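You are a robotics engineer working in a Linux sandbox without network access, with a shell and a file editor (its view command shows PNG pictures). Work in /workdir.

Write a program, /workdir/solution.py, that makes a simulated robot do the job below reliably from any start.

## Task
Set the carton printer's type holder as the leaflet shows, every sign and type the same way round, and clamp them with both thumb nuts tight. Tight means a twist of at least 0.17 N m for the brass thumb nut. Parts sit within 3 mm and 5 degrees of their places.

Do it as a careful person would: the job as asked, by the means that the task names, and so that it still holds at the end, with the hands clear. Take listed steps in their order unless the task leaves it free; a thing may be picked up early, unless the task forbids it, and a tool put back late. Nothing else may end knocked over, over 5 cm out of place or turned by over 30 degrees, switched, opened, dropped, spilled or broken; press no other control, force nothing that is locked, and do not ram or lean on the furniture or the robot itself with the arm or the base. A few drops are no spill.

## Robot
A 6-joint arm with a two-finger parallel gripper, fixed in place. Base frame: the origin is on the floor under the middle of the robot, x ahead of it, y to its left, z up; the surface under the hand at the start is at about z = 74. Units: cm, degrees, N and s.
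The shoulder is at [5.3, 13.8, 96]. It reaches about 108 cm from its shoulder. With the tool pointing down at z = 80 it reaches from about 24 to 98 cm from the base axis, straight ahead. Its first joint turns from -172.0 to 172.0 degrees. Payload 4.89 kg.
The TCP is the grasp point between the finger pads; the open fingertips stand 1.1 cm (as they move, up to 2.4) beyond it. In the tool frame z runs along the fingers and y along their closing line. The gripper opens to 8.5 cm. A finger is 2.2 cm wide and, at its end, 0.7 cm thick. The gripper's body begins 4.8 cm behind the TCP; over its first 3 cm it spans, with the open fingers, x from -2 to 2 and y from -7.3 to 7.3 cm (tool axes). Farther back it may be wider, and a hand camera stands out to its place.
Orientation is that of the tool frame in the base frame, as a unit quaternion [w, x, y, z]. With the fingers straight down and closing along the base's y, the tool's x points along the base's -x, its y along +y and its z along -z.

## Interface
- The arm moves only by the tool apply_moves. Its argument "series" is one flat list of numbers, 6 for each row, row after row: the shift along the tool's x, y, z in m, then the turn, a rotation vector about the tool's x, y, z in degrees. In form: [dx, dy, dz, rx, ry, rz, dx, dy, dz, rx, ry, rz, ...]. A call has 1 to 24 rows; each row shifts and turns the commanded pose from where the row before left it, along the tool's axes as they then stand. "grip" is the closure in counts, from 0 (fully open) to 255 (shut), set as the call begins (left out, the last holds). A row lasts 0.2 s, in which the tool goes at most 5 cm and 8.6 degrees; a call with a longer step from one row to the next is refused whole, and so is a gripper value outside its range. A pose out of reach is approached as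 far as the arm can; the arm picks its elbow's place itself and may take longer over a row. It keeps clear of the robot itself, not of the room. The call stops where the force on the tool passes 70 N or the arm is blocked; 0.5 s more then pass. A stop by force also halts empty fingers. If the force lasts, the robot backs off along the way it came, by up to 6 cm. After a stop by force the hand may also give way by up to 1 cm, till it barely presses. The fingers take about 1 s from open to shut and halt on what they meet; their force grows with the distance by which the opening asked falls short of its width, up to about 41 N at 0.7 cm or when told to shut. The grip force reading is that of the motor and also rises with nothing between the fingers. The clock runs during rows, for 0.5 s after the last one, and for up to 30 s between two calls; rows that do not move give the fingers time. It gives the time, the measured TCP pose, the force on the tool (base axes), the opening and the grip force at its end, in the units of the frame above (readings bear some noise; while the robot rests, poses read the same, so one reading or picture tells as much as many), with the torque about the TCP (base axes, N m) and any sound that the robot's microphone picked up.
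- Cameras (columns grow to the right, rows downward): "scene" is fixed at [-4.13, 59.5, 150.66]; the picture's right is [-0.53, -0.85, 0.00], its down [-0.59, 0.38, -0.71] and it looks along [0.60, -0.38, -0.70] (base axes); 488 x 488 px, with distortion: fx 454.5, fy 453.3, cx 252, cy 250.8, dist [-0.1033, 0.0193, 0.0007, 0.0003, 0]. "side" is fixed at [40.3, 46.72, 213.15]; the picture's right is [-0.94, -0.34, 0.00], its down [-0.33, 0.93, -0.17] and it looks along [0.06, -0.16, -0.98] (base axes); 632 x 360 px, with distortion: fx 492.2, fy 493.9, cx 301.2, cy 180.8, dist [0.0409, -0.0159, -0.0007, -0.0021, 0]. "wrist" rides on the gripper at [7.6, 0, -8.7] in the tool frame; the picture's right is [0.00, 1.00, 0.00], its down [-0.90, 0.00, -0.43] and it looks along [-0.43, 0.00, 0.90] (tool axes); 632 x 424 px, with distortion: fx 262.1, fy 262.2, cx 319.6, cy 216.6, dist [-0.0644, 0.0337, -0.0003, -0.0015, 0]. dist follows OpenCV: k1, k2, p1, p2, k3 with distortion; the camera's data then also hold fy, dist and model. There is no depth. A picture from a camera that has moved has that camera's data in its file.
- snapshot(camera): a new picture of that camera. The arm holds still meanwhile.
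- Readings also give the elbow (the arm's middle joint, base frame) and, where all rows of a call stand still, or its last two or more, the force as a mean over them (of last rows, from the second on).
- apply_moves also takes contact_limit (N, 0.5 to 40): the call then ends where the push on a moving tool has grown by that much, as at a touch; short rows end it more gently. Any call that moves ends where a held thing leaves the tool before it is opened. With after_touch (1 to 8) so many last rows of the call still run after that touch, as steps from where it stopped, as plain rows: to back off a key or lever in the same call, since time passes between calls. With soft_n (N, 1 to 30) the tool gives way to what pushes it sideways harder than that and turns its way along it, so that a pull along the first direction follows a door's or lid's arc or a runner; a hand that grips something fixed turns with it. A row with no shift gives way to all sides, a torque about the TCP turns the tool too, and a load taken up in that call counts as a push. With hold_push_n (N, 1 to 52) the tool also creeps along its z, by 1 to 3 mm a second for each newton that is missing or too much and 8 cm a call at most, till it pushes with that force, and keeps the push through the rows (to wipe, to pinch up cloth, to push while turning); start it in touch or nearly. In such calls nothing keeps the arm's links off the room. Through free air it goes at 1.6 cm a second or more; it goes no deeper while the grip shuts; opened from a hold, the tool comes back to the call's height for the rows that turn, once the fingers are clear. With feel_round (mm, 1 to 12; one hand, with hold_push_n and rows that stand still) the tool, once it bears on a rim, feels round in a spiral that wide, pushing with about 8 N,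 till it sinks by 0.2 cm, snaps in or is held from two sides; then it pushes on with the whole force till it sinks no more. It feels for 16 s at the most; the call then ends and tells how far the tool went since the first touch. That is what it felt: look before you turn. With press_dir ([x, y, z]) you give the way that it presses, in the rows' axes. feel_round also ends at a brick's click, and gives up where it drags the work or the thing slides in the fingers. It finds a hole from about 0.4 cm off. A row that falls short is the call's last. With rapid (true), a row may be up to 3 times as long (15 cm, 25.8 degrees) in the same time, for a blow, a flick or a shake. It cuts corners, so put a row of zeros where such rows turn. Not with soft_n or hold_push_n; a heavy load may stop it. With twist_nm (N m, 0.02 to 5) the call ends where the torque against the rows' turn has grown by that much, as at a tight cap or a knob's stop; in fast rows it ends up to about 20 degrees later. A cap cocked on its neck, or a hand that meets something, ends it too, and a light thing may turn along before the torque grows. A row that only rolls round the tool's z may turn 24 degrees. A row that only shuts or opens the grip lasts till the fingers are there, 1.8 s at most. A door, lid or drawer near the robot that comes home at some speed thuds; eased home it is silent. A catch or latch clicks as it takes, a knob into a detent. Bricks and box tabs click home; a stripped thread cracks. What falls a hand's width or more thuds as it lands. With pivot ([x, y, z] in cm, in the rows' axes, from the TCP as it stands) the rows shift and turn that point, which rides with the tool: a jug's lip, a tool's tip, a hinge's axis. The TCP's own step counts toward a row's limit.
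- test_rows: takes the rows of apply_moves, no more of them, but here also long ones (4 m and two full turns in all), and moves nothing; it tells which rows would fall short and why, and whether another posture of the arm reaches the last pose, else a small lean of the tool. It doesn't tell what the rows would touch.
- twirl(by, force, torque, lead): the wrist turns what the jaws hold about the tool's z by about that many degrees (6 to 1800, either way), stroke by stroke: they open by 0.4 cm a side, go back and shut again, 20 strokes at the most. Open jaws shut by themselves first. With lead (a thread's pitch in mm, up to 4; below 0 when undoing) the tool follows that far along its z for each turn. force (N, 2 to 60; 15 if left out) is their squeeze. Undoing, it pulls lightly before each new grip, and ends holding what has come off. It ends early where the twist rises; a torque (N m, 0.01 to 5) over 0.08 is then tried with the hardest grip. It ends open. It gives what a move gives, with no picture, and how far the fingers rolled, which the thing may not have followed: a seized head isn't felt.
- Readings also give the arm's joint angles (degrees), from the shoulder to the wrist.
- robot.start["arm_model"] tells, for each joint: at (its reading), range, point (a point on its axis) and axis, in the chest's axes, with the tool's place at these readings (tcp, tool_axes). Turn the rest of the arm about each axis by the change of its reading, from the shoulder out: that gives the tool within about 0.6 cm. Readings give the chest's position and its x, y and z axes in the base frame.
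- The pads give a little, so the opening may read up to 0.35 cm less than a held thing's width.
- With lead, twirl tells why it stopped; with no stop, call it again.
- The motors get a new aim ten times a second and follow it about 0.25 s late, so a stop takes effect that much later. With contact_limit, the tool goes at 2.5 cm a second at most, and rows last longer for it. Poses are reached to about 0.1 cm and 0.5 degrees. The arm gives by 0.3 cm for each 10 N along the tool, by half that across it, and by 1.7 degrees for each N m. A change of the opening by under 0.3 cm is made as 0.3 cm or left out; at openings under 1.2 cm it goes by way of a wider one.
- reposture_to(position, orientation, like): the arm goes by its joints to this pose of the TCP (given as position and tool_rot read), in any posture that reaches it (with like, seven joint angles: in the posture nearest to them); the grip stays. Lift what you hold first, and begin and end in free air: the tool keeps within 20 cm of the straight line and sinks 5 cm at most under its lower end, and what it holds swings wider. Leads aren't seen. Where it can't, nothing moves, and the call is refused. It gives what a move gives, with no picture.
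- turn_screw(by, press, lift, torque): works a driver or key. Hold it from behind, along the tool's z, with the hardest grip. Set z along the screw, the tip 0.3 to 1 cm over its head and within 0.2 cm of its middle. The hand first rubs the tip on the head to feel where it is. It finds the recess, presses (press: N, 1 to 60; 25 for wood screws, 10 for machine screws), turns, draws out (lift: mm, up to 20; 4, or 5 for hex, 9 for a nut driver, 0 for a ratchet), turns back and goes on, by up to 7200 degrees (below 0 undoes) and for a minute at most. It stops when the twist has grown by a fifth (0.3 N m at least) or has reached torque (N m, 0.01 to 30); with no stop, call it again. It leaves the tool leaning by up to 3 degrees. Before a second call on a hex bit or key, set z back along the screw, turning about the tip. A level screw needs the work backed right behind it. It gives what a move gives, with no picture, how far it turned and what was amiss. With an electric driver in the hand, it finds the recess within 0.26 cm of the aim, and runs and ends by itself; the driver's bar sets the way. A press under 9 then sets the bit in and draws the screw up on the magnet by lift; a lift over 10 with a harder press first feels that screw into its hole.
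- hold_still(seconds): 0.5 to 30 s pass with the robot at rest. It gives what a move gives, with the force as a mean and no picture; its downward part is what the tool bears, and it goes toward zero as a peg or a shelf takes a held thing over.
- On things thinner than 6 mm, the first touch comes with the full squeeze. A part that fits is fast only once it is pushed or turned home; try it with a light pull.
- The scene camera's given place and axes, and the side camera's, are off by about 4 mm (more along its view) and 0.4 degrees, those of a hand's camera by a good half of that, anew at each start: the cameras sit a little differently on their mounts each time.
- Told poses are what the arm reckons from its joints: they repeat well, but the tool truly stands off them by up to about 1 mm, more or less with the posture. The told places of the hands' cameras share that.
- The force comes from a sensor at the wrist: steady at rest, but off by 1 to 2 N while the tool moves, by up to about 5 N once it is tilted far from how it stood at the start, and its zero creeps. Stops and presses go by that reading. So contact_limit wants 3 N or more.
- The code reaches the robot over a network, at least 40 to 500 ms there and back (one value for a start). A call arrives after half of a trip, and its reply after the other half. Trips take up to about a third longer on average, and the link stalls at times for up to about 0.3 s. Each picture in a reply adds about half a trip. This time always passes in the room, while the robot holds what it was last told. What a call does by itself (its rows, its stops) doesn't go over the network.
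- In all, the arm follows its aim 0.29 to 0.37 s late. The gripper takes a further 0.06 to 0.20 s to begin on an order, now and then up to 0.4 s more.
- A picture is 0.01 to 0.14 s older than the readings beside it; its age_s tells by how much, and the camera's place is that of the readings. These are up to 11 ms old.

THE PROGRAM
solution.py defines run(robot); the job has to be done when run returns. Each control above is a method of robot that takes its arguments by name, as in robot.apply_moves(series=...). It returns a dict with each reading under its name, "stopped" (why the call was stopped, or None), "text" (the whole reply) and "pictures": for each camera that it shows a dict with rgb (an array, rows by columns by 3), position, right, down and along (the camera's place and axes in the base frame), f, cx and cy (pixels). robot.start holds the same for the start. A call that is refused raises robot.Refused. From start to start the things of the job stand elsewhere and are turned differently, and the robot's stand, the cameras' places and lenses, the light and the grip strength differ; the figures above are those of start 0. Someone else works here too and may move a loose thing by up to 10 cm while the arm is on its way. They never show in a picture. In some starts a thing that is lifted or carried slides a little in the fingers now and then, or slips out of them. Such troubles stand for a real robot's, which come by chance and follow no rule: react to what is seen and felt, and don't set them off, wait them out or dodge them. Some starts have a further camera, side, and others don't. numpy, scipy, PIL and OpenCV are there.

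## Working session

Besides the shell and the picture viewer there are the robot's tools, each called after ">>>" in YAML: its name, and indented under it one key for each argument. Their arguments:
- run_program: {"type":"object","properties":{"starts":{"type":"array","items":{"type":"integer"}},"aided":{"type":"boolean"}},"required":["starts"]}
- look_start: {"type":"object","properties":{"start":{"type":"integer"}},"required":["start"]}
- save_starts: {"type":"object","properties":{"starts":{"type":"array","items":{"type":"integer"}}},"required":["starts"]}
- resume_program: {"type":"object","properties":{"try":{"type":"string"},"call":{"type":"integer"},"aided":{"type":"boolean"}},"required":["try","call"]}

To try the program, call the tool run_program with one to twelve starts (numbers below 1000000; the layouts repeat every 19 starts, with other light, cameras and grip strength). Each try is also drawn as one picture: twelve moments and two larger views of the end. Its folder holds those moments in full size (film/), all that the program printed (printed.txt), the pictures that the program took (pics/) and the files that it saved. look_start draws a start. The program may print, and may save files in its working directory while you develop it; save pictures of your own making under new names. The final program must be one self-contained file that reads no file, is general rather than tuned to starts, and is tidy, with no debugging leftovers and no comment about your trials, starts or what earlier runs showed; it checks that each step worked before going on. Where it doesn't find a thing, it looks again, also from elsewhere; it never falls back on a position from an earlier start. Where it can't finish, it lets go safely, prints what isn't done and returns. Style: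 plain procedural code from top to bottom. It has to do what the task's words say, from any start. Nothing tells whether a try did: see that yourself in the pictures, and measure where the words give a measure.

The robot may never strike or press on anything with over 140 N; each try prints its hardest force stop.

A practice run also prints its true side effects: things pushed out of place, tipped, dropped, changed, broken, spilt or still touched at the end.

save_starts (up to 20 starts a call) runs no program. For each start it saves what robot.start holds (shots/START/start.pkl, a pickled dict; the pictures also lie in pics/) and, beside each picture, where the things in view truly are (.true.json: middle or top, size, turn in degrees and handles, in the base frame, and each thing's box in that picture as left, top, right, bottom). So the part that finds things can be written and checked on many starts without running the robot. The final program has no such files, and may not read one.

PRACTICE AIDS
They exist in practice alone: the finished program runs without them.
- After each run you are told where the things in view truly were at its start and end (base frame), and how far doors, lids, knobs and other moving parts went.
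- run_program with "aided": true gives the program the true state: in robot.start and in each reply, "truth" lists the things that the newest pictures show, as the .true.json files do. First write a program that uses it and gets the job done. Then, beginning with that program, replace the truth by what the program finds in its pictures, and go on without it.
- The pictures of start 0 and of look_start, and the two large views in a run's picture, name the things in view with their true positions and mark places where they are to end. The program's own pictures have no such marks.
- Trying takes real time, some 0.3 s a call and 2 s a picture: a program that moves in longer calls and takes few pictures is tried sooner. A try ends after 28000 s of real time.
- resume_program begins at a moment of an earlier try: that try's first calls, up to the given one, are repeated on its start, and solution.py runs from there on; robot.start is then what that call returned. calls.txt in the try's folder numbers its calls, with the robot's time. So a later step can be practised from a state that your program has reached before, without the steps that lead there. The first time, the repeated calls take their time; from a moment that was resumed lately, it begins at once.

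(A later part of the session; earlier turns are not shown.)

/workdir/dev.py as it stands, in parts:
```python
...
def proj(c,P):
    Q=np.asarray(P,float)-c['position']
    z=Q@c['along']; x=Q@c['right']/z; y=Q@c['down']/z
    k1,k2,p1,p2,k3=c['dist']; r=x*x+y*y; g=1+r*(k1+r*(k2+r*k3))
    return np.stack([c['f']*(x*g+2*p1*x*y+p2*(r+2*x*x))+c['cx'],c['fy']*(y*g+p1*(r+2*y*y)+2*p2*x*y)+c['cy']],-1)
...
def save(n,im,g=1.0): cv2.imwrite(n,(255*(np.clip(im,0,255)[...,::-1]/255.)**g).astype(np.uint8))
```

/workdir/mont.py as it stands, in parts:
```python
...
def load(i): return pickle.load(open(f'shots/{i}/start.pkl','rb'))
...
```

>>> run_program:
  starts: [0]

```text
start 0: the program ran to its end; ended at 240 s after 203 calls; force stops 0; side effects: none; picture: runs/006_start0/film.png
truly, at the start (base frame, cm): type holder middle [58.4, 29.2, 76.0], turned -57.0 degrees; arrows block middle [28.5, 38.6, 75.5], turned -85.0 degrees; glass block middle [29.8, 27.7, 75.5], turned 136.0 degrees; umbrella block middle [41.5, 57.9, 75.5], turned 48.0 degrees; letter ar type middle [74.8, 11.4, 75.5], turned -156.0 degrees; figure four type middle [72.4, -3.7, 75.5], turned -102.0 degrees; figure seven type middle [82.5, 12.7, 75.5], turned 61.0 degrees; letter ef type middle [43.6, 42.2, 75.5], turned 106.0 degrees; figure two type middle [49.3, 5.5, 75.5], turned -78.0 degrees; clamp bar middle [45.4, 21.9, 74.9], turned -51.0 degrees; brass thumb nut middle [45.3, 10.4, 74.7], turned 98.0 degrees; brass thumb nut middle [42.9, 15.5, 74.7], turned -102.0 degrees; letter tee type middle [59.4, 2.8, 75.5], turned -45.0 degrees; leaflet middle [73.8, 51.3, 87.3], turned -51.0 degrees
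truly, at the end (base frame, cm): type holder middle [58.4, 29.2, 76.0], turned -57.0 degrees; arrows block middle [28.5, 38.6, 75.5], turned -85.0 degrees; glass block middle [29.8, 27.7, 75.5], turned 136.0 degrees; umbrella block middle [41.5, 57.9, 75.5], turned 48.0 degrees; letter ar type middle [74.8, 11.4, 75.5], turned -156.0 degrees; figure four type middle [72.4, -3.7, 75.5], turned -102.0 degrees; figure seven type middle [82.5, 12.7, 75.5], turned 61.0 degrees; letter ef type middle [43.6, 42.2, 75.5], turned 106.0 degrees; figure two type middle [49.3, 5.5, 75.5], turned -78.0 degrees; clamp bar middle [45.4, 21.9, 74.9], turned -51.0 degrees; brass thumb nut middle [45.3, 10.4, 74.7], turned 98.0 degrees; brass thumb nut middle [42.9, 15.5, 74.7], turned -102.0 degrees; letter tee type middle [59.4, 2.8, 75.5], turned -45.0 degrees; leaflet middle [73.8, 51.3, 87.3], turned -51.0 degrees
5 0.1 1.59
rz 58.34 24.33 84.52 0.05 0.1 2.1
rz 58.34 24.33 84.52 0.05 0.1 2.1
-rz 58.34 24.33 84.52 0.05 0.1 2.1
-rz 58.34 24.33 84.52 0.05 0.1 2.1
-rz 58.34 24.33 84.52 0.05 0.1 2.1
-rz 58.34 24.33 84.52 0.05 0.1 1.59
-rz 58.34 24.33 84.52 0.05 0.1 1.59
-rz 58.34 24.33 84.52 0.05 0.1 1.59
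-rz 58.34 24.33 84.52 0.05 0.1 1.59
-rz 58.34 24.33 84.52 0.05 0.1 1.59
-rz 58.34 24.33 84.52 0.05 0.1 1.08
-rz 58.34 24.33 84.52 0.05 0.1 1.08
-rz 58.34 24.33 84.52 0.05 0.1 1.08
-rz 58.34 24.33 84.52 0.05 0.1 1.08
-rz 58.34 24.33 84.52 0.05 0.1 1.08
-rz 58.34 24.33 84.52 0.05 0.1 0.57
-rz 58.34 24.33 84.52 0.05 0.1 0.57
-rz 58.34 24.33 84.52 0.05 0.1 0.57
-rz 58.34 24.33 84.52 0.05 0.1 0.57
-rz 58.34 24.33 84.52 0.05 0.1 0.57
-rz 58.34 24.33 84.52 0.05 0.1 0.05
-rz 58.34 24.33 84.52 0.05 0.1 0.05
ry 58.34 24.33 84.52 0.05 0.1 0.05
ry 58.34 24.33 84.52 0.05 0.1 0.05
ry 58.34 24.33 84.52 0.05 0.1 0.05
ry 58.34 24.33 84.52 0.05 0.1 0.05
ry 58.35 24.33 84.52 0.14 0.57 0.16
ry 58.35 24.32 84.52 0.14 0.57 0.16
ry 58.35 24.32 84.52 0.14 0.57 0.16
ry 58.35 24.32 84.52 0.14 0.57 0.16
ry 58.35 24.32 84.52 0.14 0.57 0.16
ry 58.36 24.31 84.53 -0.03 1.02 0.05
ry 58.35 24.32 84.52 0.08 0.98 0.05
ry 58.35 24.32 84.52 0.08 0.98 0.05
ry 58.36 24.31 84.52 0.17 1.44 0.05
ry 58.36 24.31 84.52 0.17 1.44 0.05
ry 58.36 24.31 84.52 0.17 1.44 0.05
-ry 58.36 24.31 84.52 0.17 1.44 0.05
-ry 58.36 24.31 84.52 0.17 1.44 0.05
-ry 58.36 24.31 84.52 0.17 1.44 0.05
-ry 58.35 24.32 84.52 0.08 0.98 0.05
-ry 58.35 24.32 84.52 0.03 0.87 0.05
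-ry 58.35 24.32 84.52 0.03 0.87 0.05
-ry 58.35 24.32 84.52 0.03 0.87 0.05
-ry 58.35 24.32 84.52 0.03 0.87 0.05
-ry 58.34 24.33 84.52 -0.12 0.56 0.05
-ry 58.34 24.33 84.52 -0.12 0.56 0.05
-ry 58.34 24.33 84.52 -0.12 0.56 0.05
-ry 58.34 24.33 84.52 -0.12 0.56 0.05
-ry 58.34 24.33 84.52 -0.12 0.56 0.05
-ry 58.34 24.33 84.52 0.26 0.01 0.05
-ry 58.35 24.33 84.53 0.05 0.1 0.05
back3 58.35 24.33 84.53 0.05 0.1 0.16
back3 58.35 24.33 84.53 0.05 0.1 0.05
back3 58.35 24.33 84.53 0.15 0.06 -0.1
back3 58.35 24.33 84.53 0.05 0.1 -0.1
back3 58.35 24.33 84.53 0.15 0.06 0.05
back3 58.35 24.33 84.53 0.05 0.1 0.05
back3 58.35 24.33 84.54 0.15 0.06 -0.05
back3 58.35 24.33 84.54 0.05 0.1 0.16
back1 58.37 24.26 84.56 0.05 0.1 0.16
back1 58.38 24.31 84.51 0.05 0.1 0.16
back1 58.39 24.31 84.54 0.05 0.1 0.16
back1 58.38 24.3 84.55 0.05 0.1 0.16
back1 58.37 24.3 84.55 0.05 0.1 0.16
back1 58.35 24.3 84.54 0.05 0.1 0.16
back1 58.35 24.32 84.54 0.05 0.1 0.16
back1 58.35 24.3 84.53 0.05 0.1 0.16
```

```bash
cd /workdir; cat $(ls -d runs/*|tail -1)/printed.txt | grep -v '^go' | uniq -c | paste - - | column -t -s$'\t'
```

```text
bash: column: command not found
```

```bash
cd /workdir && cat $(ls -d runs/*|tail -1)/printed.txt | grep -v '^go' | uniq -c | head -75 | paste - - -
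```

```text
      4 x 58.0 23.97 84.98 0.05 0.1 0.05	      3 x 57.97 24.05 85.0 0.05 0.1 0.05	      3 x 57.89 24.09 84.99 0.05 0.1 0.05
      1 x 57.9 24.09 85.0 0.05 0.1 0.05	      1 x 57.89 24.09 84.99 0.05 0.1 0.05	      2 x 57.79 24.16 84.99 0.05 0.1 0.05
      1 x 57.79 24.16 85.0 0.05 0.1 0.05	      2 x 57.84 24.23 85.0 0.05 0.1 0.05	      1 x 57.77 24.27 84.99 0.05 0.1 0.05
      1 x 57.79 24.25 84.98 0.05 0.1 0.05	      2 x 57.8 24.25 84.98 0.05 0.1 0.05	      4 x 57.71 24.33 84.98 0.05 0.1 0.05
      4 -x 57.71 24.33 84.98 0.05 0.1 0.05	      1 -x 57.78 24.29 84.99 0.05 0.1 0.05	      3 -x 57.76 24.31 85.0 0.05 0.1 0.05
      1 -x 57.83 24.25 85.02 0.05 0.1 0.05	      3 -x 57.82 24.25 85.02 0.05 0.1 0.05	      1 -x 57.87 24.12 84.99 0.05 0.1 0.05
      3 -x 57.87 24.15 84.98 0.05 0.1 0.05	      5 -x 57.95 24.14 85.0 0.05 0.1 0.05	      1 -x 57.94 24.01 85.0 0.05 0.1 0.05
      1 -x 57.94 24.02 85.0 0.05 0.1 0.05	      1 -x 58.03 23.98 84.98 0.05 0.1 0.05	      1 -x 58.0 24.0 84.99 0.05 0.1 0.05
      4 y 58.0 24.0 84.99 0.05 0.1 0.05	      1 y 58.1 24.03 85.01 0.05 0.1 0.05	      1 y 58.1 24.03 85.02 0.05 0.1 0.05
      1 y 58.1 24.02 85.02 0.05 0.1 0.05	      5 y 58.15 24.1 85.0 0.05 0.1 0.05	      1 y 58.21 24.19 85.01 0.05 0.1 0.05
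      4 y 58.2 24.2 85.01 0.05 0.1 0.05	      4 y 58.29 24.22 85.03 0.05 0.1 0.05	      4 y 58.35 24.28 85.03 0.05 0.1 0.05
      2 z 58.35 24.28 85.03 0.05 0.1 0.05	      5 z 58.35 24.29 84.91 0.05 0.1 0.05	      1 z 58.34 24.32 84.83 0.05 0.1 0.05
      4 z 58.34 24.32 84.84 0.05 0.1 0.05	      5 z 58.35 24.3 84.71 0.05 0.1 0.05	      5 z 58.35 24.3 84.61 0.05 0.1 0.05
      3 z 58.34 24.33 84.52 0.05 0.1 0.05	      3 rz 58.34 24.33 84.52 0.05 0.1 0.05	      5 rz 58.34 24.33 84.52 0.15 0.06 0.57
      5 rz 58.34 24.33 84.52 0.05 0.1 1.08	      5 rz 58.34 24.33 84.52 0.05 0.1 1.59	      2 rz 58.34 24.33 84.52 0.05 0.1 2.1
      3 -rz 58.34 24.33 84.52 0.05 0.1 2.1	      5 -rz 58.34 24.33 84.52 0.05 0.1 1.59	      5 -rz 58.34 24.33 84.52 0.05 0.1 1.08
      5 -rz 58.34 24.33 84.52 0.05 0.1 0.57	      2 -rz 58.34 24.33 84.52 0.05 0.1 0.05	      4 ry 58.34 24.33 84.52 0.05 0.1 0.05
      1 ry 58.35 24.33 84.52 0.14 0.57 0.16	      4 ry 58.35 24.32 84.52 0.14 0.57 0.16	      1 ry 58.36 24.31 84.53 -0.03 1.02 0.05
      2 ry 58.35 24.32 84.52 0.08 0.98 0.05	      3 ry 58.36 24.31 84.52 0.17 1.44 0.05	      3 -ry 58.36 24.31 84.52 0.17 1.44 0.05
      1 -ry 58.35 24.32 84.52 0.08 0.98 0.05	      4 -ry 58.35 24.32 84.52 0.03 0.87 0.05	      5 -ry 58.34 24.33 84.52 -0.12 0.56 0.05
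      1 -ry 58.34 24.33 84.52 0.26 0.01 0.05	      1 -ry 58.35 24.33 84.53 0.05 0.1 0.05	      1 back3 58.35 24.33 84.53 0.05 0.1 0.16
      1 back3 58.35 24.33 84.53 0.05 0.1 0.05	      1 back3 58.35 24.33 84.53 0.15 0.06 -0.1	      1 back3 58.35 24.33 84.53 0.05 0.1 -0.1
      1 back3 58.35 24.33 84.53 0.15 0.06 0.05	      1 back3 58.35 24.33 84.53 0.05 0.1 0.05	      1 back3 58.35 24.33 84.54 0.15 0.06 -0.05
      1 back3 58.35 24.33 84.54 0.05 0.1 0.16	      1 back1 58.37 24.26 84.56 0.05 0.1 0.16	      1 back1 58.38 24.31 84.51 0.05 0.1 0.16
      1 back1 58.39 24.31 84.54 0.05 0.1 0.16	      1 back1 58.38 24.3 84.55 0.05 0.1 0.16	      1 back1 58.37 24.3 84.55 0.05 0.1 0.16
```

```bash
cd /workdir && cat > base2.py <<'E'
import numpy as np, cv2, pickle
from scipy.spatial.transform import Rotation as Rot
CAM=np.array([7.6,0,-8.7]); ez=np.array([0,0,1.])
def pose_of(r):
    w,x,y,z=r['tool_rot']
    return np.array(r['position'],float), Rot.from_quat([x,y,z,w]).as_matrix()
def ori(h,t=0):
    a=np.radians(h); x=np.array([np.cos(a),np.sin(a),0]); z=np.array([0,0,-1.])
    return np.c_[x,np.cross(z,x),z]@Rot.from_rotvec([0,t,0],degrees=True).as_matrix()
def q1(p): return np.degrees(np.arctan2(p[1],p[0])-np.arcsin(13.3/np.hypot(p[0],p[1])))
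def unwrap(h,p): return (h-q1(p))%360+q1(p)
class Arm:
    def __init__(s,robot):
        s.robot=robot; s.r=robot.start; s.p,s.R=pose_of(s.r); s.h=unwrap(np.degrees(np.arctan2(s.R[1,0],s.R[0,0])),s.p); s.t=0; s.log=[]
    def path(s,pts,step=4.5,turn=8.0,**k):
        rows=[]
        for p,h,t in pts:
            p=np.array(p,float); h=unwrap(h,p)
            n=max(1,int(np.ceil(max(np.linalg.norm(p-s.p)/step,np.hypot(h-s.h,t-s.t)/turn))))
            p0,h0,t0=s.p,s.h,s.t
            for i in range(1,n+1):
                u=i/n; pn=p0+(p-p0)*u; Rn=ori(h0+(h-h0)*u,t0+(t-t0)*u)
                rows.append(list(s.R.T@(pn-s.p)/100)+list(Rot.from_matrix(s.R.T@Rn).as_rotvec(degrees=True))); s.p,s.R=pn,Rn
            s.h,s.t=h,t
        for i in range(0,len(rows),24):
            s.r=s.robot.apply_moves(series=[float(v) for r in rows[i:i+24] for v in r],**k)
        p,R=pose_of(s.r)
        print('go',np.round(s.p,2),round(s.h,1),'err',np.round(p-s.p,2),np.round(Rot.from_matrix(s.R.T@R).as_rotvec(degrees=True),2),s.r['wrist_force'],s.r['finger_gap'],s.r['finger_force'],s.r['stopped'],s.r['clock'])
        if s.r['stopped'] or np.linalg.norm(p-s.p)>0.3: s.p=p
        return s.r
    def go(s,p,h,t=0,**k): return s.path([(p,h,t)],**k)
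    def snap(s,tag):
        r=s.robot.snapshot(camera='wrist'); s.log.append(dict(tag=tag,pic=r['pictures']['wrist'],read={k:v for k,v in s.r.items() if k not in('pictures','truth')},truth=r.get('truth')))
        pickle.dump(s.log[-1],open('v%03d.pkl'%len(s.log),'wb')); return r
E
cat base2.py > solution.py; cat >> solution.py <<'E'
def run(robot):
    a=Arm(robot)
    T={t['name']:t for t in robot.start['truth']}
    def look(tag,c,d,h,t,off=12):
        R=ori(h,t); b=np.radians(25.4-off); al=R@np.array([-np.sin(b),0,np.cos(b)])
        p=np.array(c)-al*d-R@CAM
        z=max(p[2],a.p[2],84)
        a.path([([*a.p[:2],z],a.h,a.t),([*p[:2],z],h,t),(p,h,t)]); a.snap(tag)
    H=T['type holder']; y=np.radians(H['yaw']); ex=np.array([np.cos(y),np.sin(y),0]); ey=np.array([-np.sin(y),np.cos(y),0])
    c=np.array(H['centre']); c[2]=75; Y=H['yaw']
    for dh,d,t in [(180,24,0),(180,18,-20),(180,18,15),(270,20,0),(270,20,-25),(270,20,15),(360,24,0),(360,18,-20),(360,18,15),(110,22,10),(135,20,0)]:
        look('holder',c,d,Y+dh,t)
    for s,dh,t in [(1,180,-30),(1,270,-35),(1,270,15),(1,360,-30),(-1,360,-30),(-1,270,-35),(-1,270,15),(-1,180,-30)]:
        look('stud',c+ex*11.6*s-ey*0.4+ez*1.5,13.5,Y+dh,t,3)
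    for n in ['umbrella block','arrows block','glass block','figure two type','letter tee type','figure four type','letter ar type','figure seven type','letter ef type']:
        t=T[n]; cc=np.array(t['centre'])+ez*1.2
        hs=sorted([unwrap(t['yaw']+k*90,cc) for k in range(4)]); hs=[h for h in hs if 60<h-q1(cc)<300]
        look(n,cc,14.5,hs[0],13)
        for h in hs[:2]: look(n,cc,13.5,h,-20,0)
    t=T['clamp bar']; y=np.radians(t['yaw']); bx=np.array([np.cos(y),np.sin(y),0]); cc=np.array(t['centre'])
    look('bar',cc,20,t['yaw']+270,13); look('bar',cc,20,t['yaw']+270,-25)
    for s in (1,-1):
        look('barend',cc+s*bx*11.6,14.5,t['yaw']+270,13);look('barend',cc+s*bx*10,14,t['yaw']+270,-30,0)
    look('barend',cc+bx*10,14,t['yaw']+360,-30,0)
    t=T['brass thumb nut']; cc=np.array(t['centre'])
    look('nut',cc,14.5,200,13);look('nut',cc,14,200,-30,0);look('nut',cc,15,200,-45,0)
E
```

```text
(no output)
```

>>> run_program:
  starts: [0]
  aided: true

```text
start 0: the program ran to its end; ended at 205 s after 113 calls; force stops 0; side effects: none; picture: runs/007_start0/film.png
truly, at the start (base frame, cm): type holder middle [58.4, 29.2, 76.0], turned -57.0 degrees; arrows block middle [28.5, 38.6, 75.5], turned -85.0 degrees; glass block middle [29.8, 27.7, 75.5], turned 136.0 degrees; umbrella block middle [41.5, 57.9, 75.5], turned 48.0 degrees; letter ar type middle [74.8, 11.4, 75.5], turned -156.0 degrees; figure four type middle [72.4, -3.7, 75.5], turned -102.0 degrees; figure seven type middle [82.5, 12.7, 75.5], turned 61.0 degrees; letter ef type middle [43.6, 42.2, 75.5], turned 106.0 degrees; figure two type middle [49.3, 5.5, 75.5], turned -78.0 degrees; clamp bar middle [45.4, 21.9, 74.9], turned -51.0 degrees; brass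 thumb nut middle [45.3, 10.4, 74.7], turned 98.0 degrees; brass thumb nut middle [42.9, 15.5, 74.7], turned -102.0 degrees; letter tee type middle [59.4, 2.8, 75.5], turned -45.0 degrees; leaflet middle [73.8, 51.3, 87.3], turned -51.0 degrees
truly, at the end (base frame, cm): type holder middle [58.4, 29.2, 76.0], turned -57.0 degrees; arrows block middle [36.0, 44.0, 75.5], turned -84.0 degrees; glass block middle [29.8, 27.7, 75.5], turned 136.0 degrees; umbrella block middle [41.5, 57.9, 75.5], turned 48.0 degrees; letter ar type middle [74.8, 11.4, 75.5], turned -156.0 degrees; figure four type middle [72.4, -3.7, 75.5], turned -102.0 degrees; figure seven type middle [82.5, 12.7, 75.5], turned 61.0 degrees; letter ef type middle [43.6, 42.2, 75.5], turned 106.0 degrees; figure two type middle [49.3, 5.5, 75.5], turned -78.0 degrees; clamp bar middle [45.4, 21.9, 74.9], turned -51.0 degrees; brass thumb nut middle [45.3, 10.4, 74.7], turned 98.0 degrees; brass thumb nut middle [42.9, 15.5, 74.7], turned -102.0 degrees; letter tee type middle [59.4, 2.8, 75.5], turned -45.0 degrees
rr [-0.02  0.05  0.06] [-0.27 -0.07  0.15] [0.2, -0.5, -0.3] 8.52 0.1 None 124.9
go [71.29 -8.93 81.01] 78.0 err [0.02 0.04 0.01] [0.24 0.2  0.04] [-0.2, -0.9, -0.1] 8.52 0.0 None 130.5
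go [72.3  -4.19 80.6 ] 78.0 err [-0.02  0.06  0.02] [ 0.02  0.18 -0.14] [-0.3, 2.3, 0.5] 8.52 0.0 None 133.2
go [72.89 -3.8  80.6 ] 168.0 err [-0.01  0.01  0.06] [-0.18  0.1  -0.32] [-0.2, 1.1, -0.5] 8.52 0.0 None 137.5
go [76.97  6.52 81.01] 114.0 err [-0.06  0.01  0.07] [-0.14  0.25 -0.17] [0.0, -1.1, 0.2] 8.52 0.1 None 140.8
go [75.01 10.94 80.6 ] 114.0 err [0.   0.02 0.06] [-0.55  0.   -0.27] [-0.5, 1.9, 0.5] 8.52 0.1 None 143.6
go [75.26 11.61 80.6 ] 204.0 err [-0.03  0.    0.12] [-0.39 -0.46 -0.11] [0.3, -1.1, 0.0] 8.52 0.0 None 147.8
go [79.91  8.02 81.01] 61.0 err [-0.01  0.01  0.1 ] [-0.22  0.31 -0.26] [0.0, -0.9, -0.5] 8.52 0.0 None 153.4
go [82.26 12.26 80.6 ] 61.0 err [-0.08  0.04  0.05] [-0.16  0.27 -0.12] [-0.6, 1.7, 0.4] 8.52 0.1 None 156.2
go [82.94 12.46 80.6 ] 151.0 err [-0.1   0.01  0.09] [-0.38 -0.14 -0.24] [-0.1, 0.5, -0.6] 8.52 0.0 None 160.4
go [45.07 37.06 81.01] 106.0 err [-0.23 -0.15  0.03] [-0.42  0.29 -0.49] [0.4, -0.7, -0.4] 8.52 0.0 None 164.4
go [43.74 41.71 80.6 ] 106.0 err [-0.24 -0.14 -0.03] [-0.61  0.1  -0.15] [-0.1, 2.2, 0.1] 8.52 0.1 None 167.2
go [44.09 42.34 80.6 ] 196.0 err [-0.25 -0.17 -0.01] [-0.22 -0.38 -0.32] [0.0, 0.0, -0.3] 8.52 0.1 None 171.4
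go [49.53 25.24 84.71] 219.0 err [-0.16 -0.15 -0.05] [-0.3  -0.33 -0.42] [-1.2, 1.0, 0.6] 8.52 0.1 None 174.4
go [43.96 20.73 85.9 ] 219.0 err [-0.12 -0.2  -0.11] [-0.27 -0.44 -0.37] [0.7, -1.0, -1.0] 8.52 0.0 None 177.2
go [56.86 16.25 79.21] 219.0 err [-0.03 -0.1  -0.08] [ 0.19 -0.39 -0.25] [-0.3, 0.9, 0.3] 8.52 0.0 None 180.1
go [51.23 13.76 79.12] 219.0 err [-0.08 -0.11 -0.13] [-0.22 -0.44 -0.18] [0.5, -0.7, -0.8] 8.52 0.0 None 183.5
go [42.26 34.28 79.21] 219.0 err [-0.22 -0.15 -0.02] [-0.2  -0.29 -0.3 ] [-0.6, 1.0, 0.4] 8.52 0.1 None 186.9
go [38.65 29.3  79.12] 219.0 err [-0.13 -0.23 -0.09] [-0.05 -0.26 -0.22] [-0.2, -1.4, -0.6] 8.52 0.1 None 190.3
go [52.07 13.67 79.12] 309.0 err [-0.05 -0.14 -0.14] [ 0.22 -0.23 -0.53] [-1.1, -1.6, 0.5] 8.52 0.0 None 194.8
go [47.92 17.33 79.01] 200.0 err [-0.03 -0.16 -0.11] [ 0.03 -0.4  -0.29] [-0.7, 0.2, 1.0] 8.52 0.0 None 200.0
go [42.34 15.3  78.92] 200.0 err [-0.01 -0.19  4.22] [-0.43 -0.09 -0.29] [-0.7, -0.9, -0.5] 8.52 0.0 None 203.1
go [40.45 14.61 78.95] 200.0 err [1.92 0.5  5.06] [-0.48 15.05 -0.21] [-0.4, -0.7, -1.3] 8.52 0.1 None 205.0
```

```bash
cd /workdir; ls $(ls -d runs/*|tail -1) | head -20; grep -v None $(ls -d runs/*|tail -1)/printed.txt
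```

```text
calls.txt
film
film.png
pics
printed.txt
solution.py
v001.pkl
v002.pkl
v003.pkl
v004.pkl
v005.pkl
v006.pkl
v007.pkl
v008.pkl
v009.pkl
v010.pkl
v011.pkl
v012.pkl
v013.pkl
v014.pkl
```

```bash
cd /workdir && cat > geo.py <<'E'
from dev import *
import pickle
from scipy.spatial.transform import Rotation as Rot
from scipy.optimize import least_squares
from scipy.ndimage import map_coordinates
V=[pickle.load(open(f,'rb')) for f in sorted(glob.glob('runs/007_start0/v*.pkl'))]
def toolpose(read):
    w,x,y,z=read['tool_rot']; return np.array(read['position']),Rot.from_quat([x,y,z,w]).as_matrix()
def corrected(c,k):
    C=np.c_[c['right'],c['down'],c['along']]; U,_,W=np.linalg.svd(C); C=U@W
    d=dict(c); d['position']=c['position']+C@k[:3]; C=C@Rot.from_rotvec(k[3:6],degrees=True).as_matrix()
    d['right'],d['down'],d['along']=C.T
    if len(k)>6: d['f']=c['f']*(1+k[6]); d['fy']=c['fy']*(1+k[6])
    return d
E
python3 - <<'E'
from geo import *
for v in V[:14]:
    p,R=toolpose(v['read']); c=v['pic']; C=np.c_[c['right'],c['down'],c['along']]
    print(v['tag'],np.round(R.T@(c['position']-p),3),np.round((R.T@C)[:,2],4),np.round((R.T@C)[:,0],4),c['age_s'])
ims=[v['pic']['rgb'] for v in V[:20]]
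save('a0.png',cv2.resize(np.vstack([np.hstack(ims[i:i+4]) for i in range(0,20,4)]),None,fx=.75,fy=.75,interpolation=cv2.INTER_AREA),0.8)
E
```

```text
holder [ 7.64   0.02  -8.537] [-0.4303 -0.      0.9027] [0.0027 1.     0.0012] 0.11
holder [ 7.699  0.076 -8.579] [-0.4295  0.0015  0.903 ] [ 2.7e-03  1.0e+00 -3.0e-04] 0.113
holder [ 7.615  0.035 -8.508] [-0.4321  0.      0.9019] [2.000e-03 9.999e-01 9.000e-04] 0.136
holder [ 7.485  0.051 -8.584] [-4.279e-01  3.000e-04  9.038e-01] [1.7e-03 1.0e+00 3.0e-04] 0.136
holder [ 7.575  0.053 -8.51 ] [-0.4285  0.0027  0.9035] [ 0.0024  1.     -0.0018] 0.132
holder [ 7.504  0.091 -8.577] [-4.291e-01  6.000e-04  9.033e-01] [2.900e-03 9.999e-01 7.000e-04] 0.131
holder [ 7.535 -0.065 -8.523] [-0.4307  0.0022  0.9025] [ 6.0000e-04  1.0001e+00 -2.1000e-03] 0.135
holder [ 7.552 -0.034 -8.539] [-0.4284  0.0012  0.9036] [ 9.0000e-04  1.0001e+00 -8.0000e-04] 0.137
holder [ 7.455 -0.054 -8.544] [-0.4292  0.0013  0.9033] [ 2.2e-03  1.0e+00 -3.0e-04] 0.12
holder [ 7.66  -0.072 -8.535] [-0.4323  0.0016  0.9017] [ 2.3e-03  1.0e+00 -7.0e-04] 0.122
holder [ 7.656e+00 -3.000e-03 -8.580e+00] [-4.301e-01  1.000e-04  9.028e-01] [0.0022 0.9999 0.001 ] 0.115
stud [ 7.723  0.069 -8.587] [-0.4305  0.001   0.9026] [ 2.1e-03  1.0e+00 -2.0e-04] 0.11
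stud [ 7.613  0.092 -8.521] [-0.4293  0.0027  0.9032] [ 0.0034  1.     -0.0013] 0.137
stud [ 7.471  0.04  -8.536] [-4.298e-01  9.000e-04  9.029e-01] [2.5e-03 1.0e+00 2.0e-04] 0.139
```

View /workdir/a0.png

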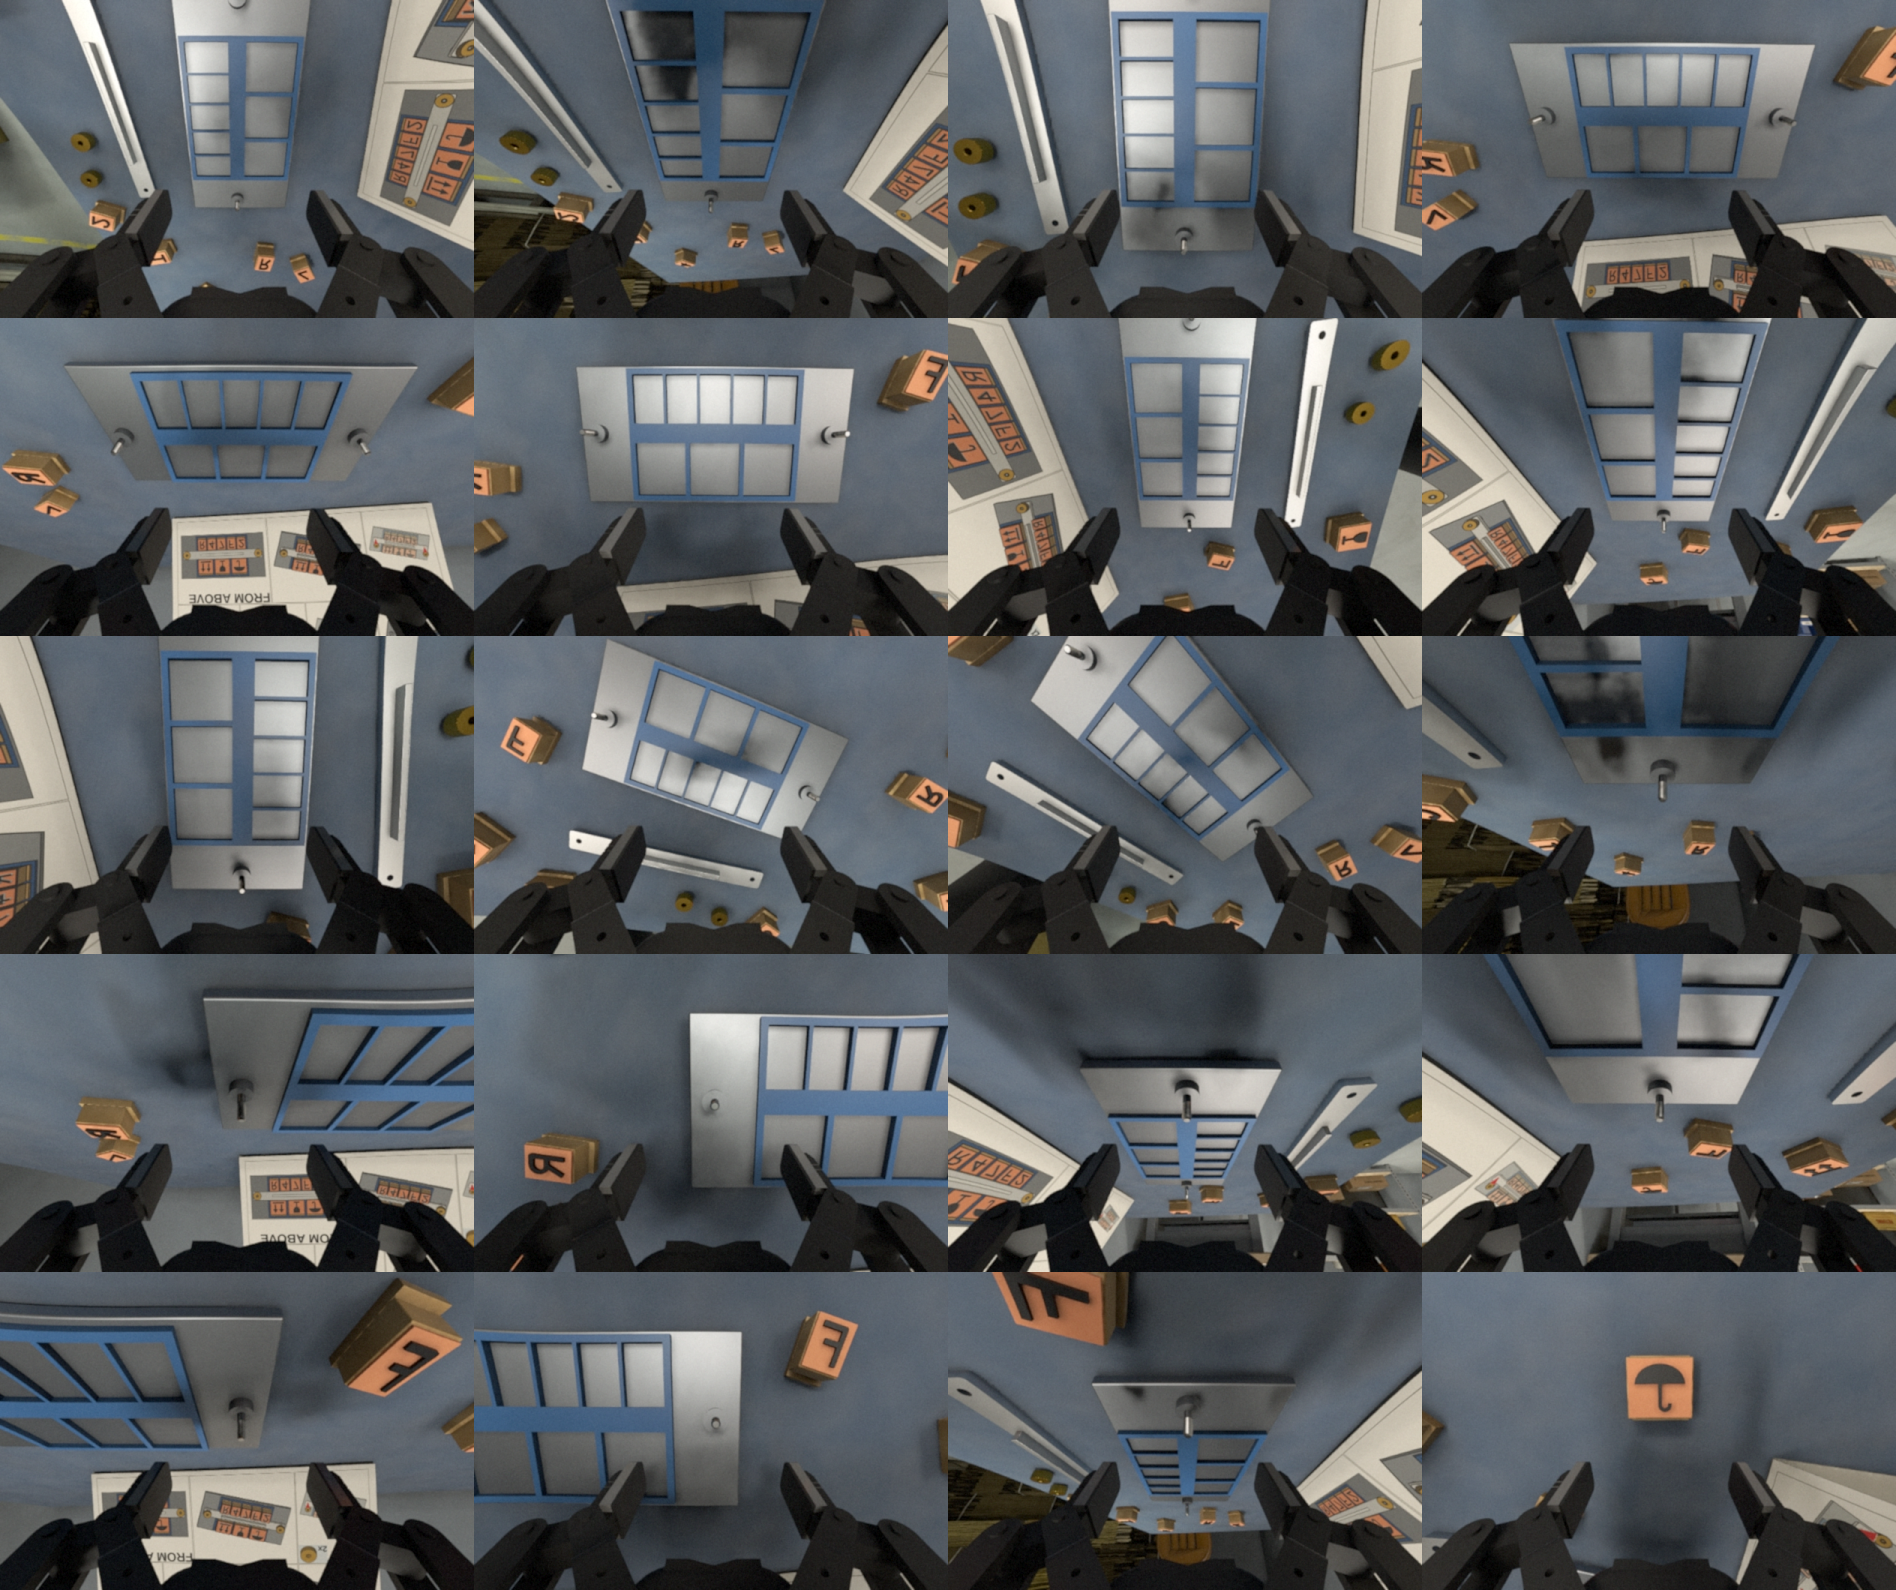

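```bash
cd /workdir && cat > fit1.py <<'E'
from geo import *
def rect_edges(x0,x1,y0,y1,sign,step=0.25,margin=0.3):
    # points, tangents, normals (pointing out of the blue), 
    out=[]
    for (a,b,n) in [((x0,y0),(x1,y0),(0,-1)),((x0,y1),(x1,y1),(0,1)),((x0,y0),(x0,y1),(-1,0)),((x1,y0),(x1,y1),(1,0))]:
        a,b=np.array(a,float),np.array(b,float); L=np.linalg.norm(b-a)
        out.append((a,b,np.array(n)*sign))
    return out
G0=dict(ox=8.5,oy=6.5,bp=5.4,bw=2.5,by0=0.5,by1=5.9,tp=3.2,tw=1.5,ty0=-5.9,ty1=-1.3,h=0.4,e=0.0)
def model(g):
    E=rect_edges(-g['ox'],g['ox'],-g['oy'],g['oy'],1)
    for k in(-1,0,1): E+=rect_edges(k*g['bp']-g['bw'],k*g['bp']+g['bw'],g['by0'],g['by1'],-1)
    for k in range(-2,3): E+=rect_edges(k*g['tp']-g['tw'],k*g['tp']+g['tw'],g['ty0'],g['ty1'],-1)
    P=[];N=[]
    for i,(a,b,n) in enumerate(E):
        u=np.linspace(0.03,0.97,40) if i<4 else np.linspace(0.2,0.8,8)
        P.append(a+u[:,None]*(b-a)); N.append(np.tile(n,(len(u),1)))
    P=np.vstack(P);N=np.vstack(N)
    return np.c_[P,np.zeros(len(P))],np.c_[N,np.zeros(len(N))]
def place(P,q):
    R=Rot.from_euler('z',q[3],degrees=True).as_matrix(); return P@R.T+q[:3],R
def blue(c):
    a=c['rgb'].astype(np.float32); return (a[...,2]-a[...,0])/(a.sum(-1)/3+25)
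def blue2(c):
    a=c['rgb'].astype(np.float32); return (a[...,2]-a[...,0])/100
def measure(c,F,W,Nw,rad):
    uv=proj(c,W); T=np.cross(Nw,[0,0,1.]); t=proj(c,W+T*0.05)-uv; t/=np.linalg.norm(t,axis=1)[:,None]
    n=np.c_[-t[:,1],t[:,0]]; n*=np.sign(((proj(c,W+Nw*0.05)-uv)*n).sum(1))[:,None]
    s=np.arange(-rad-1.5,rad+1.51,0.25)
    pr=np.mean([map_coordinates(F,(uv[:,None]+s[None,:,None]*n[:,None]+k*t[:,None])[...,::-1].transpose(2,0,1),order=1,cval=np.nan) for k in(-2,-1,0,1,2)],0)
    from scipy.ndimage import gaussian_filter1d
    g=-gaussian_filter1d(np.nan_to_num(pr),2.5,axis=1,order=1,mode='nearest')*4
    g[:,:6]=0;g[:,-6:]=0
    i=g.argmax(1).clip(1,len(s)-2); r=np.arange(len(i)); a,b,d=g[r,i-1],g[r,i],g[r,i+1]
    off=s[i]+0.25*0.5*(a-d)/(a-2*b+d-1e-9)
    ok=(b>0.02)&np.isfinite(pr).all(1)&(i>6)&(i<len(s)-7)&(c['rgb'][uv[:,1].clip(0,423).astype(int),uv[:,0].clip(0,631).astype(int)].max(1)>45)
    return uv+off[:,None]*n,n,ok
E
python3 - <<'E'
from fit1 import *
q=np.array([58.4,29.2,75.2,-57.2]); g=dict(G0)
views=[v for v in V[:19]]
K=np.zeros((len(views),6))
for name,feat,drop in [('norm',blue,True),('diff',blue2,False)]:
  for it,rad in enumerate([5,3,2,2]):
    P,N=model(g); W,R=place(P,q); M=[]
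    for v,k in zip(views,K):
        c=corrected(v['pic'],k); Nw=N@R.T; vis=((c['position']-W)*Nw).sum(1)>0
        if not drop: vis=vis*0>0
        W2=W-np.outer(vis,[0,0,g['h']])
        uv,n,ok=measure(c,feat(c),W2,Nw,rad); M.append((uv,n,ok,vis))
    keys=[k for k in g if k not in('ox','oy')] if it>0 else []
    def res(x,split=False):
        gg=dict(g); gg.update(zip(keys,x[:len(keys)])); P,N=model(gg); W,R=place(P,q); out=[]
        for v,k,(uv,n,ok,vis) in zip(views,x[len(keys):].reshape(-1,6),M):
            out.append((((proj(corrected(v['pic'],k),W-np.outer(vis,[0,0,gg['h']]))-uv)*n).sum(1)+gg['e'])[ok])
        return out if split else np.concatenate(out+[x[len(keys):]*0.3])
    s=least_squares(res,np.r_[[g[k] for k in keys],K.ravel()],loss='soft_l1',f_scale=0.3,max_nfev=12)
    g.update(zip(keys,s.x)); K=s.x[len(keys):].reshape(-1,6)
  print(name,{k:round(float(v),3) for k,v in g.items()})
  for k,r in zip(K,res(s.x,True)): print(np.round(k,2),len(r),np.round(np.median(abs(r)),2))
  pickle.dump((q,g,K),open('k_%s.pkl'%name,'wb'))
E
```

```text
norm {'ox': 8.5, 'oy': 6.5, 'bp': 5.466, 'bw': 2.473, 'by0': 0.565, 'by1': 5.9, 'tp': 3.241, 'tw': 1.473, 'ty0': -5.948, 'ty1': -1.38, 'h': 0.479, 'e': -0.673}
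[-0.12  0.37 -0.02  0.17  0.06 -0.13] 416 0.11
[-0.12  0.25  0.01  0.22 -0.03 -0.26] 295 0.15
[-0.1   0.35  0.05  0.04 -0.04 -0.12] 406 0.15
[-0.16  0.01 -0.11  0.16  0.11 -0.07] 402 0.17
[-0.18 -0.11 -0.21 -0.15  0.08 -0.06] 399 0.19
[-0.13  0.09 -0.08  0.02  0.07 -0.12] 416 0.14
[ 0.15  0.13 -0.19  0.19  0.15 -0.09] 416 0.11
[ 0.15  0.08 -0.17  0.29  0.15 -0.1 ] 373 0.25
[ 0.15  0.07 -0.08  0.02  0.19 -0.04] 396 0.18
[ 0.1   0.33  0.01 -0.2   0.11 -0.08] 416 0.14
[-0.01  0.37  0.09  0.06  0.13 -0.12] 393 0.15
[-0.2   0.18  0.16 -0.13  0.31  0.06] 81 0.18
[-0.31 -0.1  -0.16 -0.04  0.05 -0.07] 226 0.32
[-0.26  0.07 -0.04  0.14  0.05 -0.14] 303 0.15
[ 0.09 -0.18 -0.15 -0.11  0.26 -0.16] 381 0.31
[ 0.21 -0.08 -0.06 -0.4  -0.17 -0.07] 93 0.24
[-0.04 -0.11 -0.2  -0.08  0.14 -0.1 ] 217 0.36
[-0.03  0.06 -0.06  0.15  0.21 -0.11] 253 0.15
[-0.13  0.09 -0.05  0.17  0.04 -0.3 ] 312 0.22
diff {'ox': 8.5, 'oy': 6.5, 'bp': 5.468, 'bw': 2.5, 'by0': 0.523, 'by1': 5.929, 'tp': 3.241, 'tw': 1.483, 'ty0': -5.957, 'ty1': -1.346, 'h': 338.988, 'e': 0.305}
[-0.2   0.47 -0.17  0.26  0.23 -0.06] 416 0.19
[-0.18  0.3  -0.07  0.14  0.14 -0.11] 340 0.16
[-0.11  0.33 -0.1  -0.12  0.03 -0.11] 406 0.23
[-0.14 -0.02 -0.25 -0.13  0.06 -0.1 ] 386 0.17
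[-0.17 -0.01 -0.29 -0.12  0.08 -0.09] 411 0.14
[-0.12  0.12 -0.22  0.02  0.05 -0.12] 412 0.18
[ 0.18  0.24 -0.34  0.28  0.07 -0.1 ] 402 0.23
[ 0.13  0.16 -0.27  0.28  0.18 -0.04] 342 0.23
[ 0.16  0.05 -0.22 -0.14  0.15 -0.07] 388 0.21
[ 0.1   0.37 -0.13 -0.17  0.12 -0.07] 416 0.19
[ 0.03  0.43 -0.05  0.06  0.05 -0.14] 377 0.15
[-0.18  0.23  0.12 -0.13  0.2   0.04] 105 0.17
[-0.29 -0.09 -0.24 -0.22 -0.02 -0.11] 270 0.13
[-0.17  0.03 -0.23 -0.08 -0.41 -0.16] 288 0.21
[ 0.15 -0.05 -0.39  0.13  0.12 -0.16] 380 0.15
[ 0.19 -0.01 -0.1  -0.23 -0.04 -0.1 ] 104 0.18
[-0.06 -0.11 -0.26 -0.25  0.13 -0.1 ] 289 0.13
[-0.09  0.02 -0.21 -0.04  0.53 -0.12] 304 0.24
[-0.2   0.11 -0.23  0.1   0.2   0.02] 384 0.21
```

```bash
cd /workdir && cat > fit2.py <<'E'
from fit1 import *
g=dict(ox=8.4,oy=6.4,bp=5.4,bw=2.48,by0=0.52,by1=5.88,tp=3.2,tw=1.48,ty0=-5.88,ty1=-1.32,h=0.45,e=0.0)
q,_,K=pickle.load(open('k_diff.pkl','rb'))
views=V[:19]; P,N=model(g); W,R=place(P,q); Nw=N@R.T
K=K.copy()
for it in range(2):
  M=[]
  for i,v in enumerate(views):
    c=corrected(v['pic'],K[i]); uv,n,ok=measure(c,blue2(c),W,Nw,2.5); M.append((uv,n,ok))
    K[i]=least_squares(lambda k:(((proj(corrected(v['pic'],k[:6]),W)-uv)*n).sum(1)+k[6])[ok],np.r_[K[i],0],loss='soft_l1',f_scale=0.3).x[:6]
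Ct=np.c_[[0,1,0],[-0.9034,0,-0.4288],[-0.4288,0,0.9034]]
def fromtool(v):
    p,R=toolpose(v['read']); c=dict(v['pic']); C=np.c_[c['right'],c['down'],c['along']]; R=C@Ct.T
    c['position']=p+R@[7.56,0,-8.55]; return c
if __name__=='__main__':
 for name,cams in [('told cam',[v['pic'] for v in views]),('told tool',[fromtool(v) for v in views])]:
  for nk in (6,7):
    def res(x,split=False):
        W,_=place(P,x[:4]); o=[(((proj(corrected(c,x[5:]),W)-uv)*n).sum(1)+x[4])[ok] for c,(uv,n,ok) in zip(cams,M)]
        return o if split else np.concatenate(o)
    s=least_squares(res,np.r_[q,0,np.zeros(nk)],loss='soft_l1',f_scale=0.3)
    print(name,np.round(s.x,3),s.cost); print(np.round([np.median(abs(r)) for r in res(s.x,True)],2))
    if nk==6: pickle.dump(s.x,open('cal_%s.pkl'%name[5:],'wb'))
E
python3 fit2.py
```

```text
told cam [ 5.8445e+01  2.9414e+01  7.5381e+01 -5.7250e+01  3.8500e-01  2.0000e-03
  1.8800e-01 -7.7000e-02 -7.5000e-02  1.0700e-01 -6.0000e-02] 390.83661228527734
[0.27 0.25 0.25 0.19 0.33 0.27 0.38 0.34 0.36 0.18 0.13 0.56 0.55 0.25
 0.31 0.37 0.32 0.3  0.21]
told cam [ 5.8446e+01  2.9415e+01  7.5392e+01 -5.7250e+01  3.9900e-01  0.0000e+00
  1.8800e-01  0.0000e+00 -8.8000e-02  1.1200e-01 -6.1000e-02 -6.0000e-03] 374.1967393494085
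[0.24 0.22 0.29 0.17 0.36 0.24 0.35 0.34 0.34 0.19 0.14 0.46 0.5  0.27
 0.41 0.38 0.3  0.28 0.18]
told tool [ 5.8443e+01  2.9331e+01  7.5520e+01 -5.7223e+01  3.7000e-01  2.7000e-02
  2.5400e-01 -1.9200e-01 -4.3000e-02  8.5000e-02 -7.9000e-02] 410.17111837998317
[0.21 0.23 0.19 0.29 0.26 0.41 0.31 0.33 0.26 0.24 0.23 0.33 0.56 0.36
 0.43 0.3  0.36 0.25 0.26]
told tool [ 5.8444e+01  2.9331e+01  7.5539e+01 -5.7219e+01  3.8100e-01  2.6000e-02
  2.5000e-01 -7.3000e-02 -7.5000e-02  9.2000e-02 -8.6000e-02 -9.0000e-03] 372.4015472963523
[0.19 0.25 0.2  0.31 0.33 0.37 0.3  0.3  0.25 0.14 0.24 0.46 0.43 0.3
 0.46 0.44 0.28 0.29 0.24]
```

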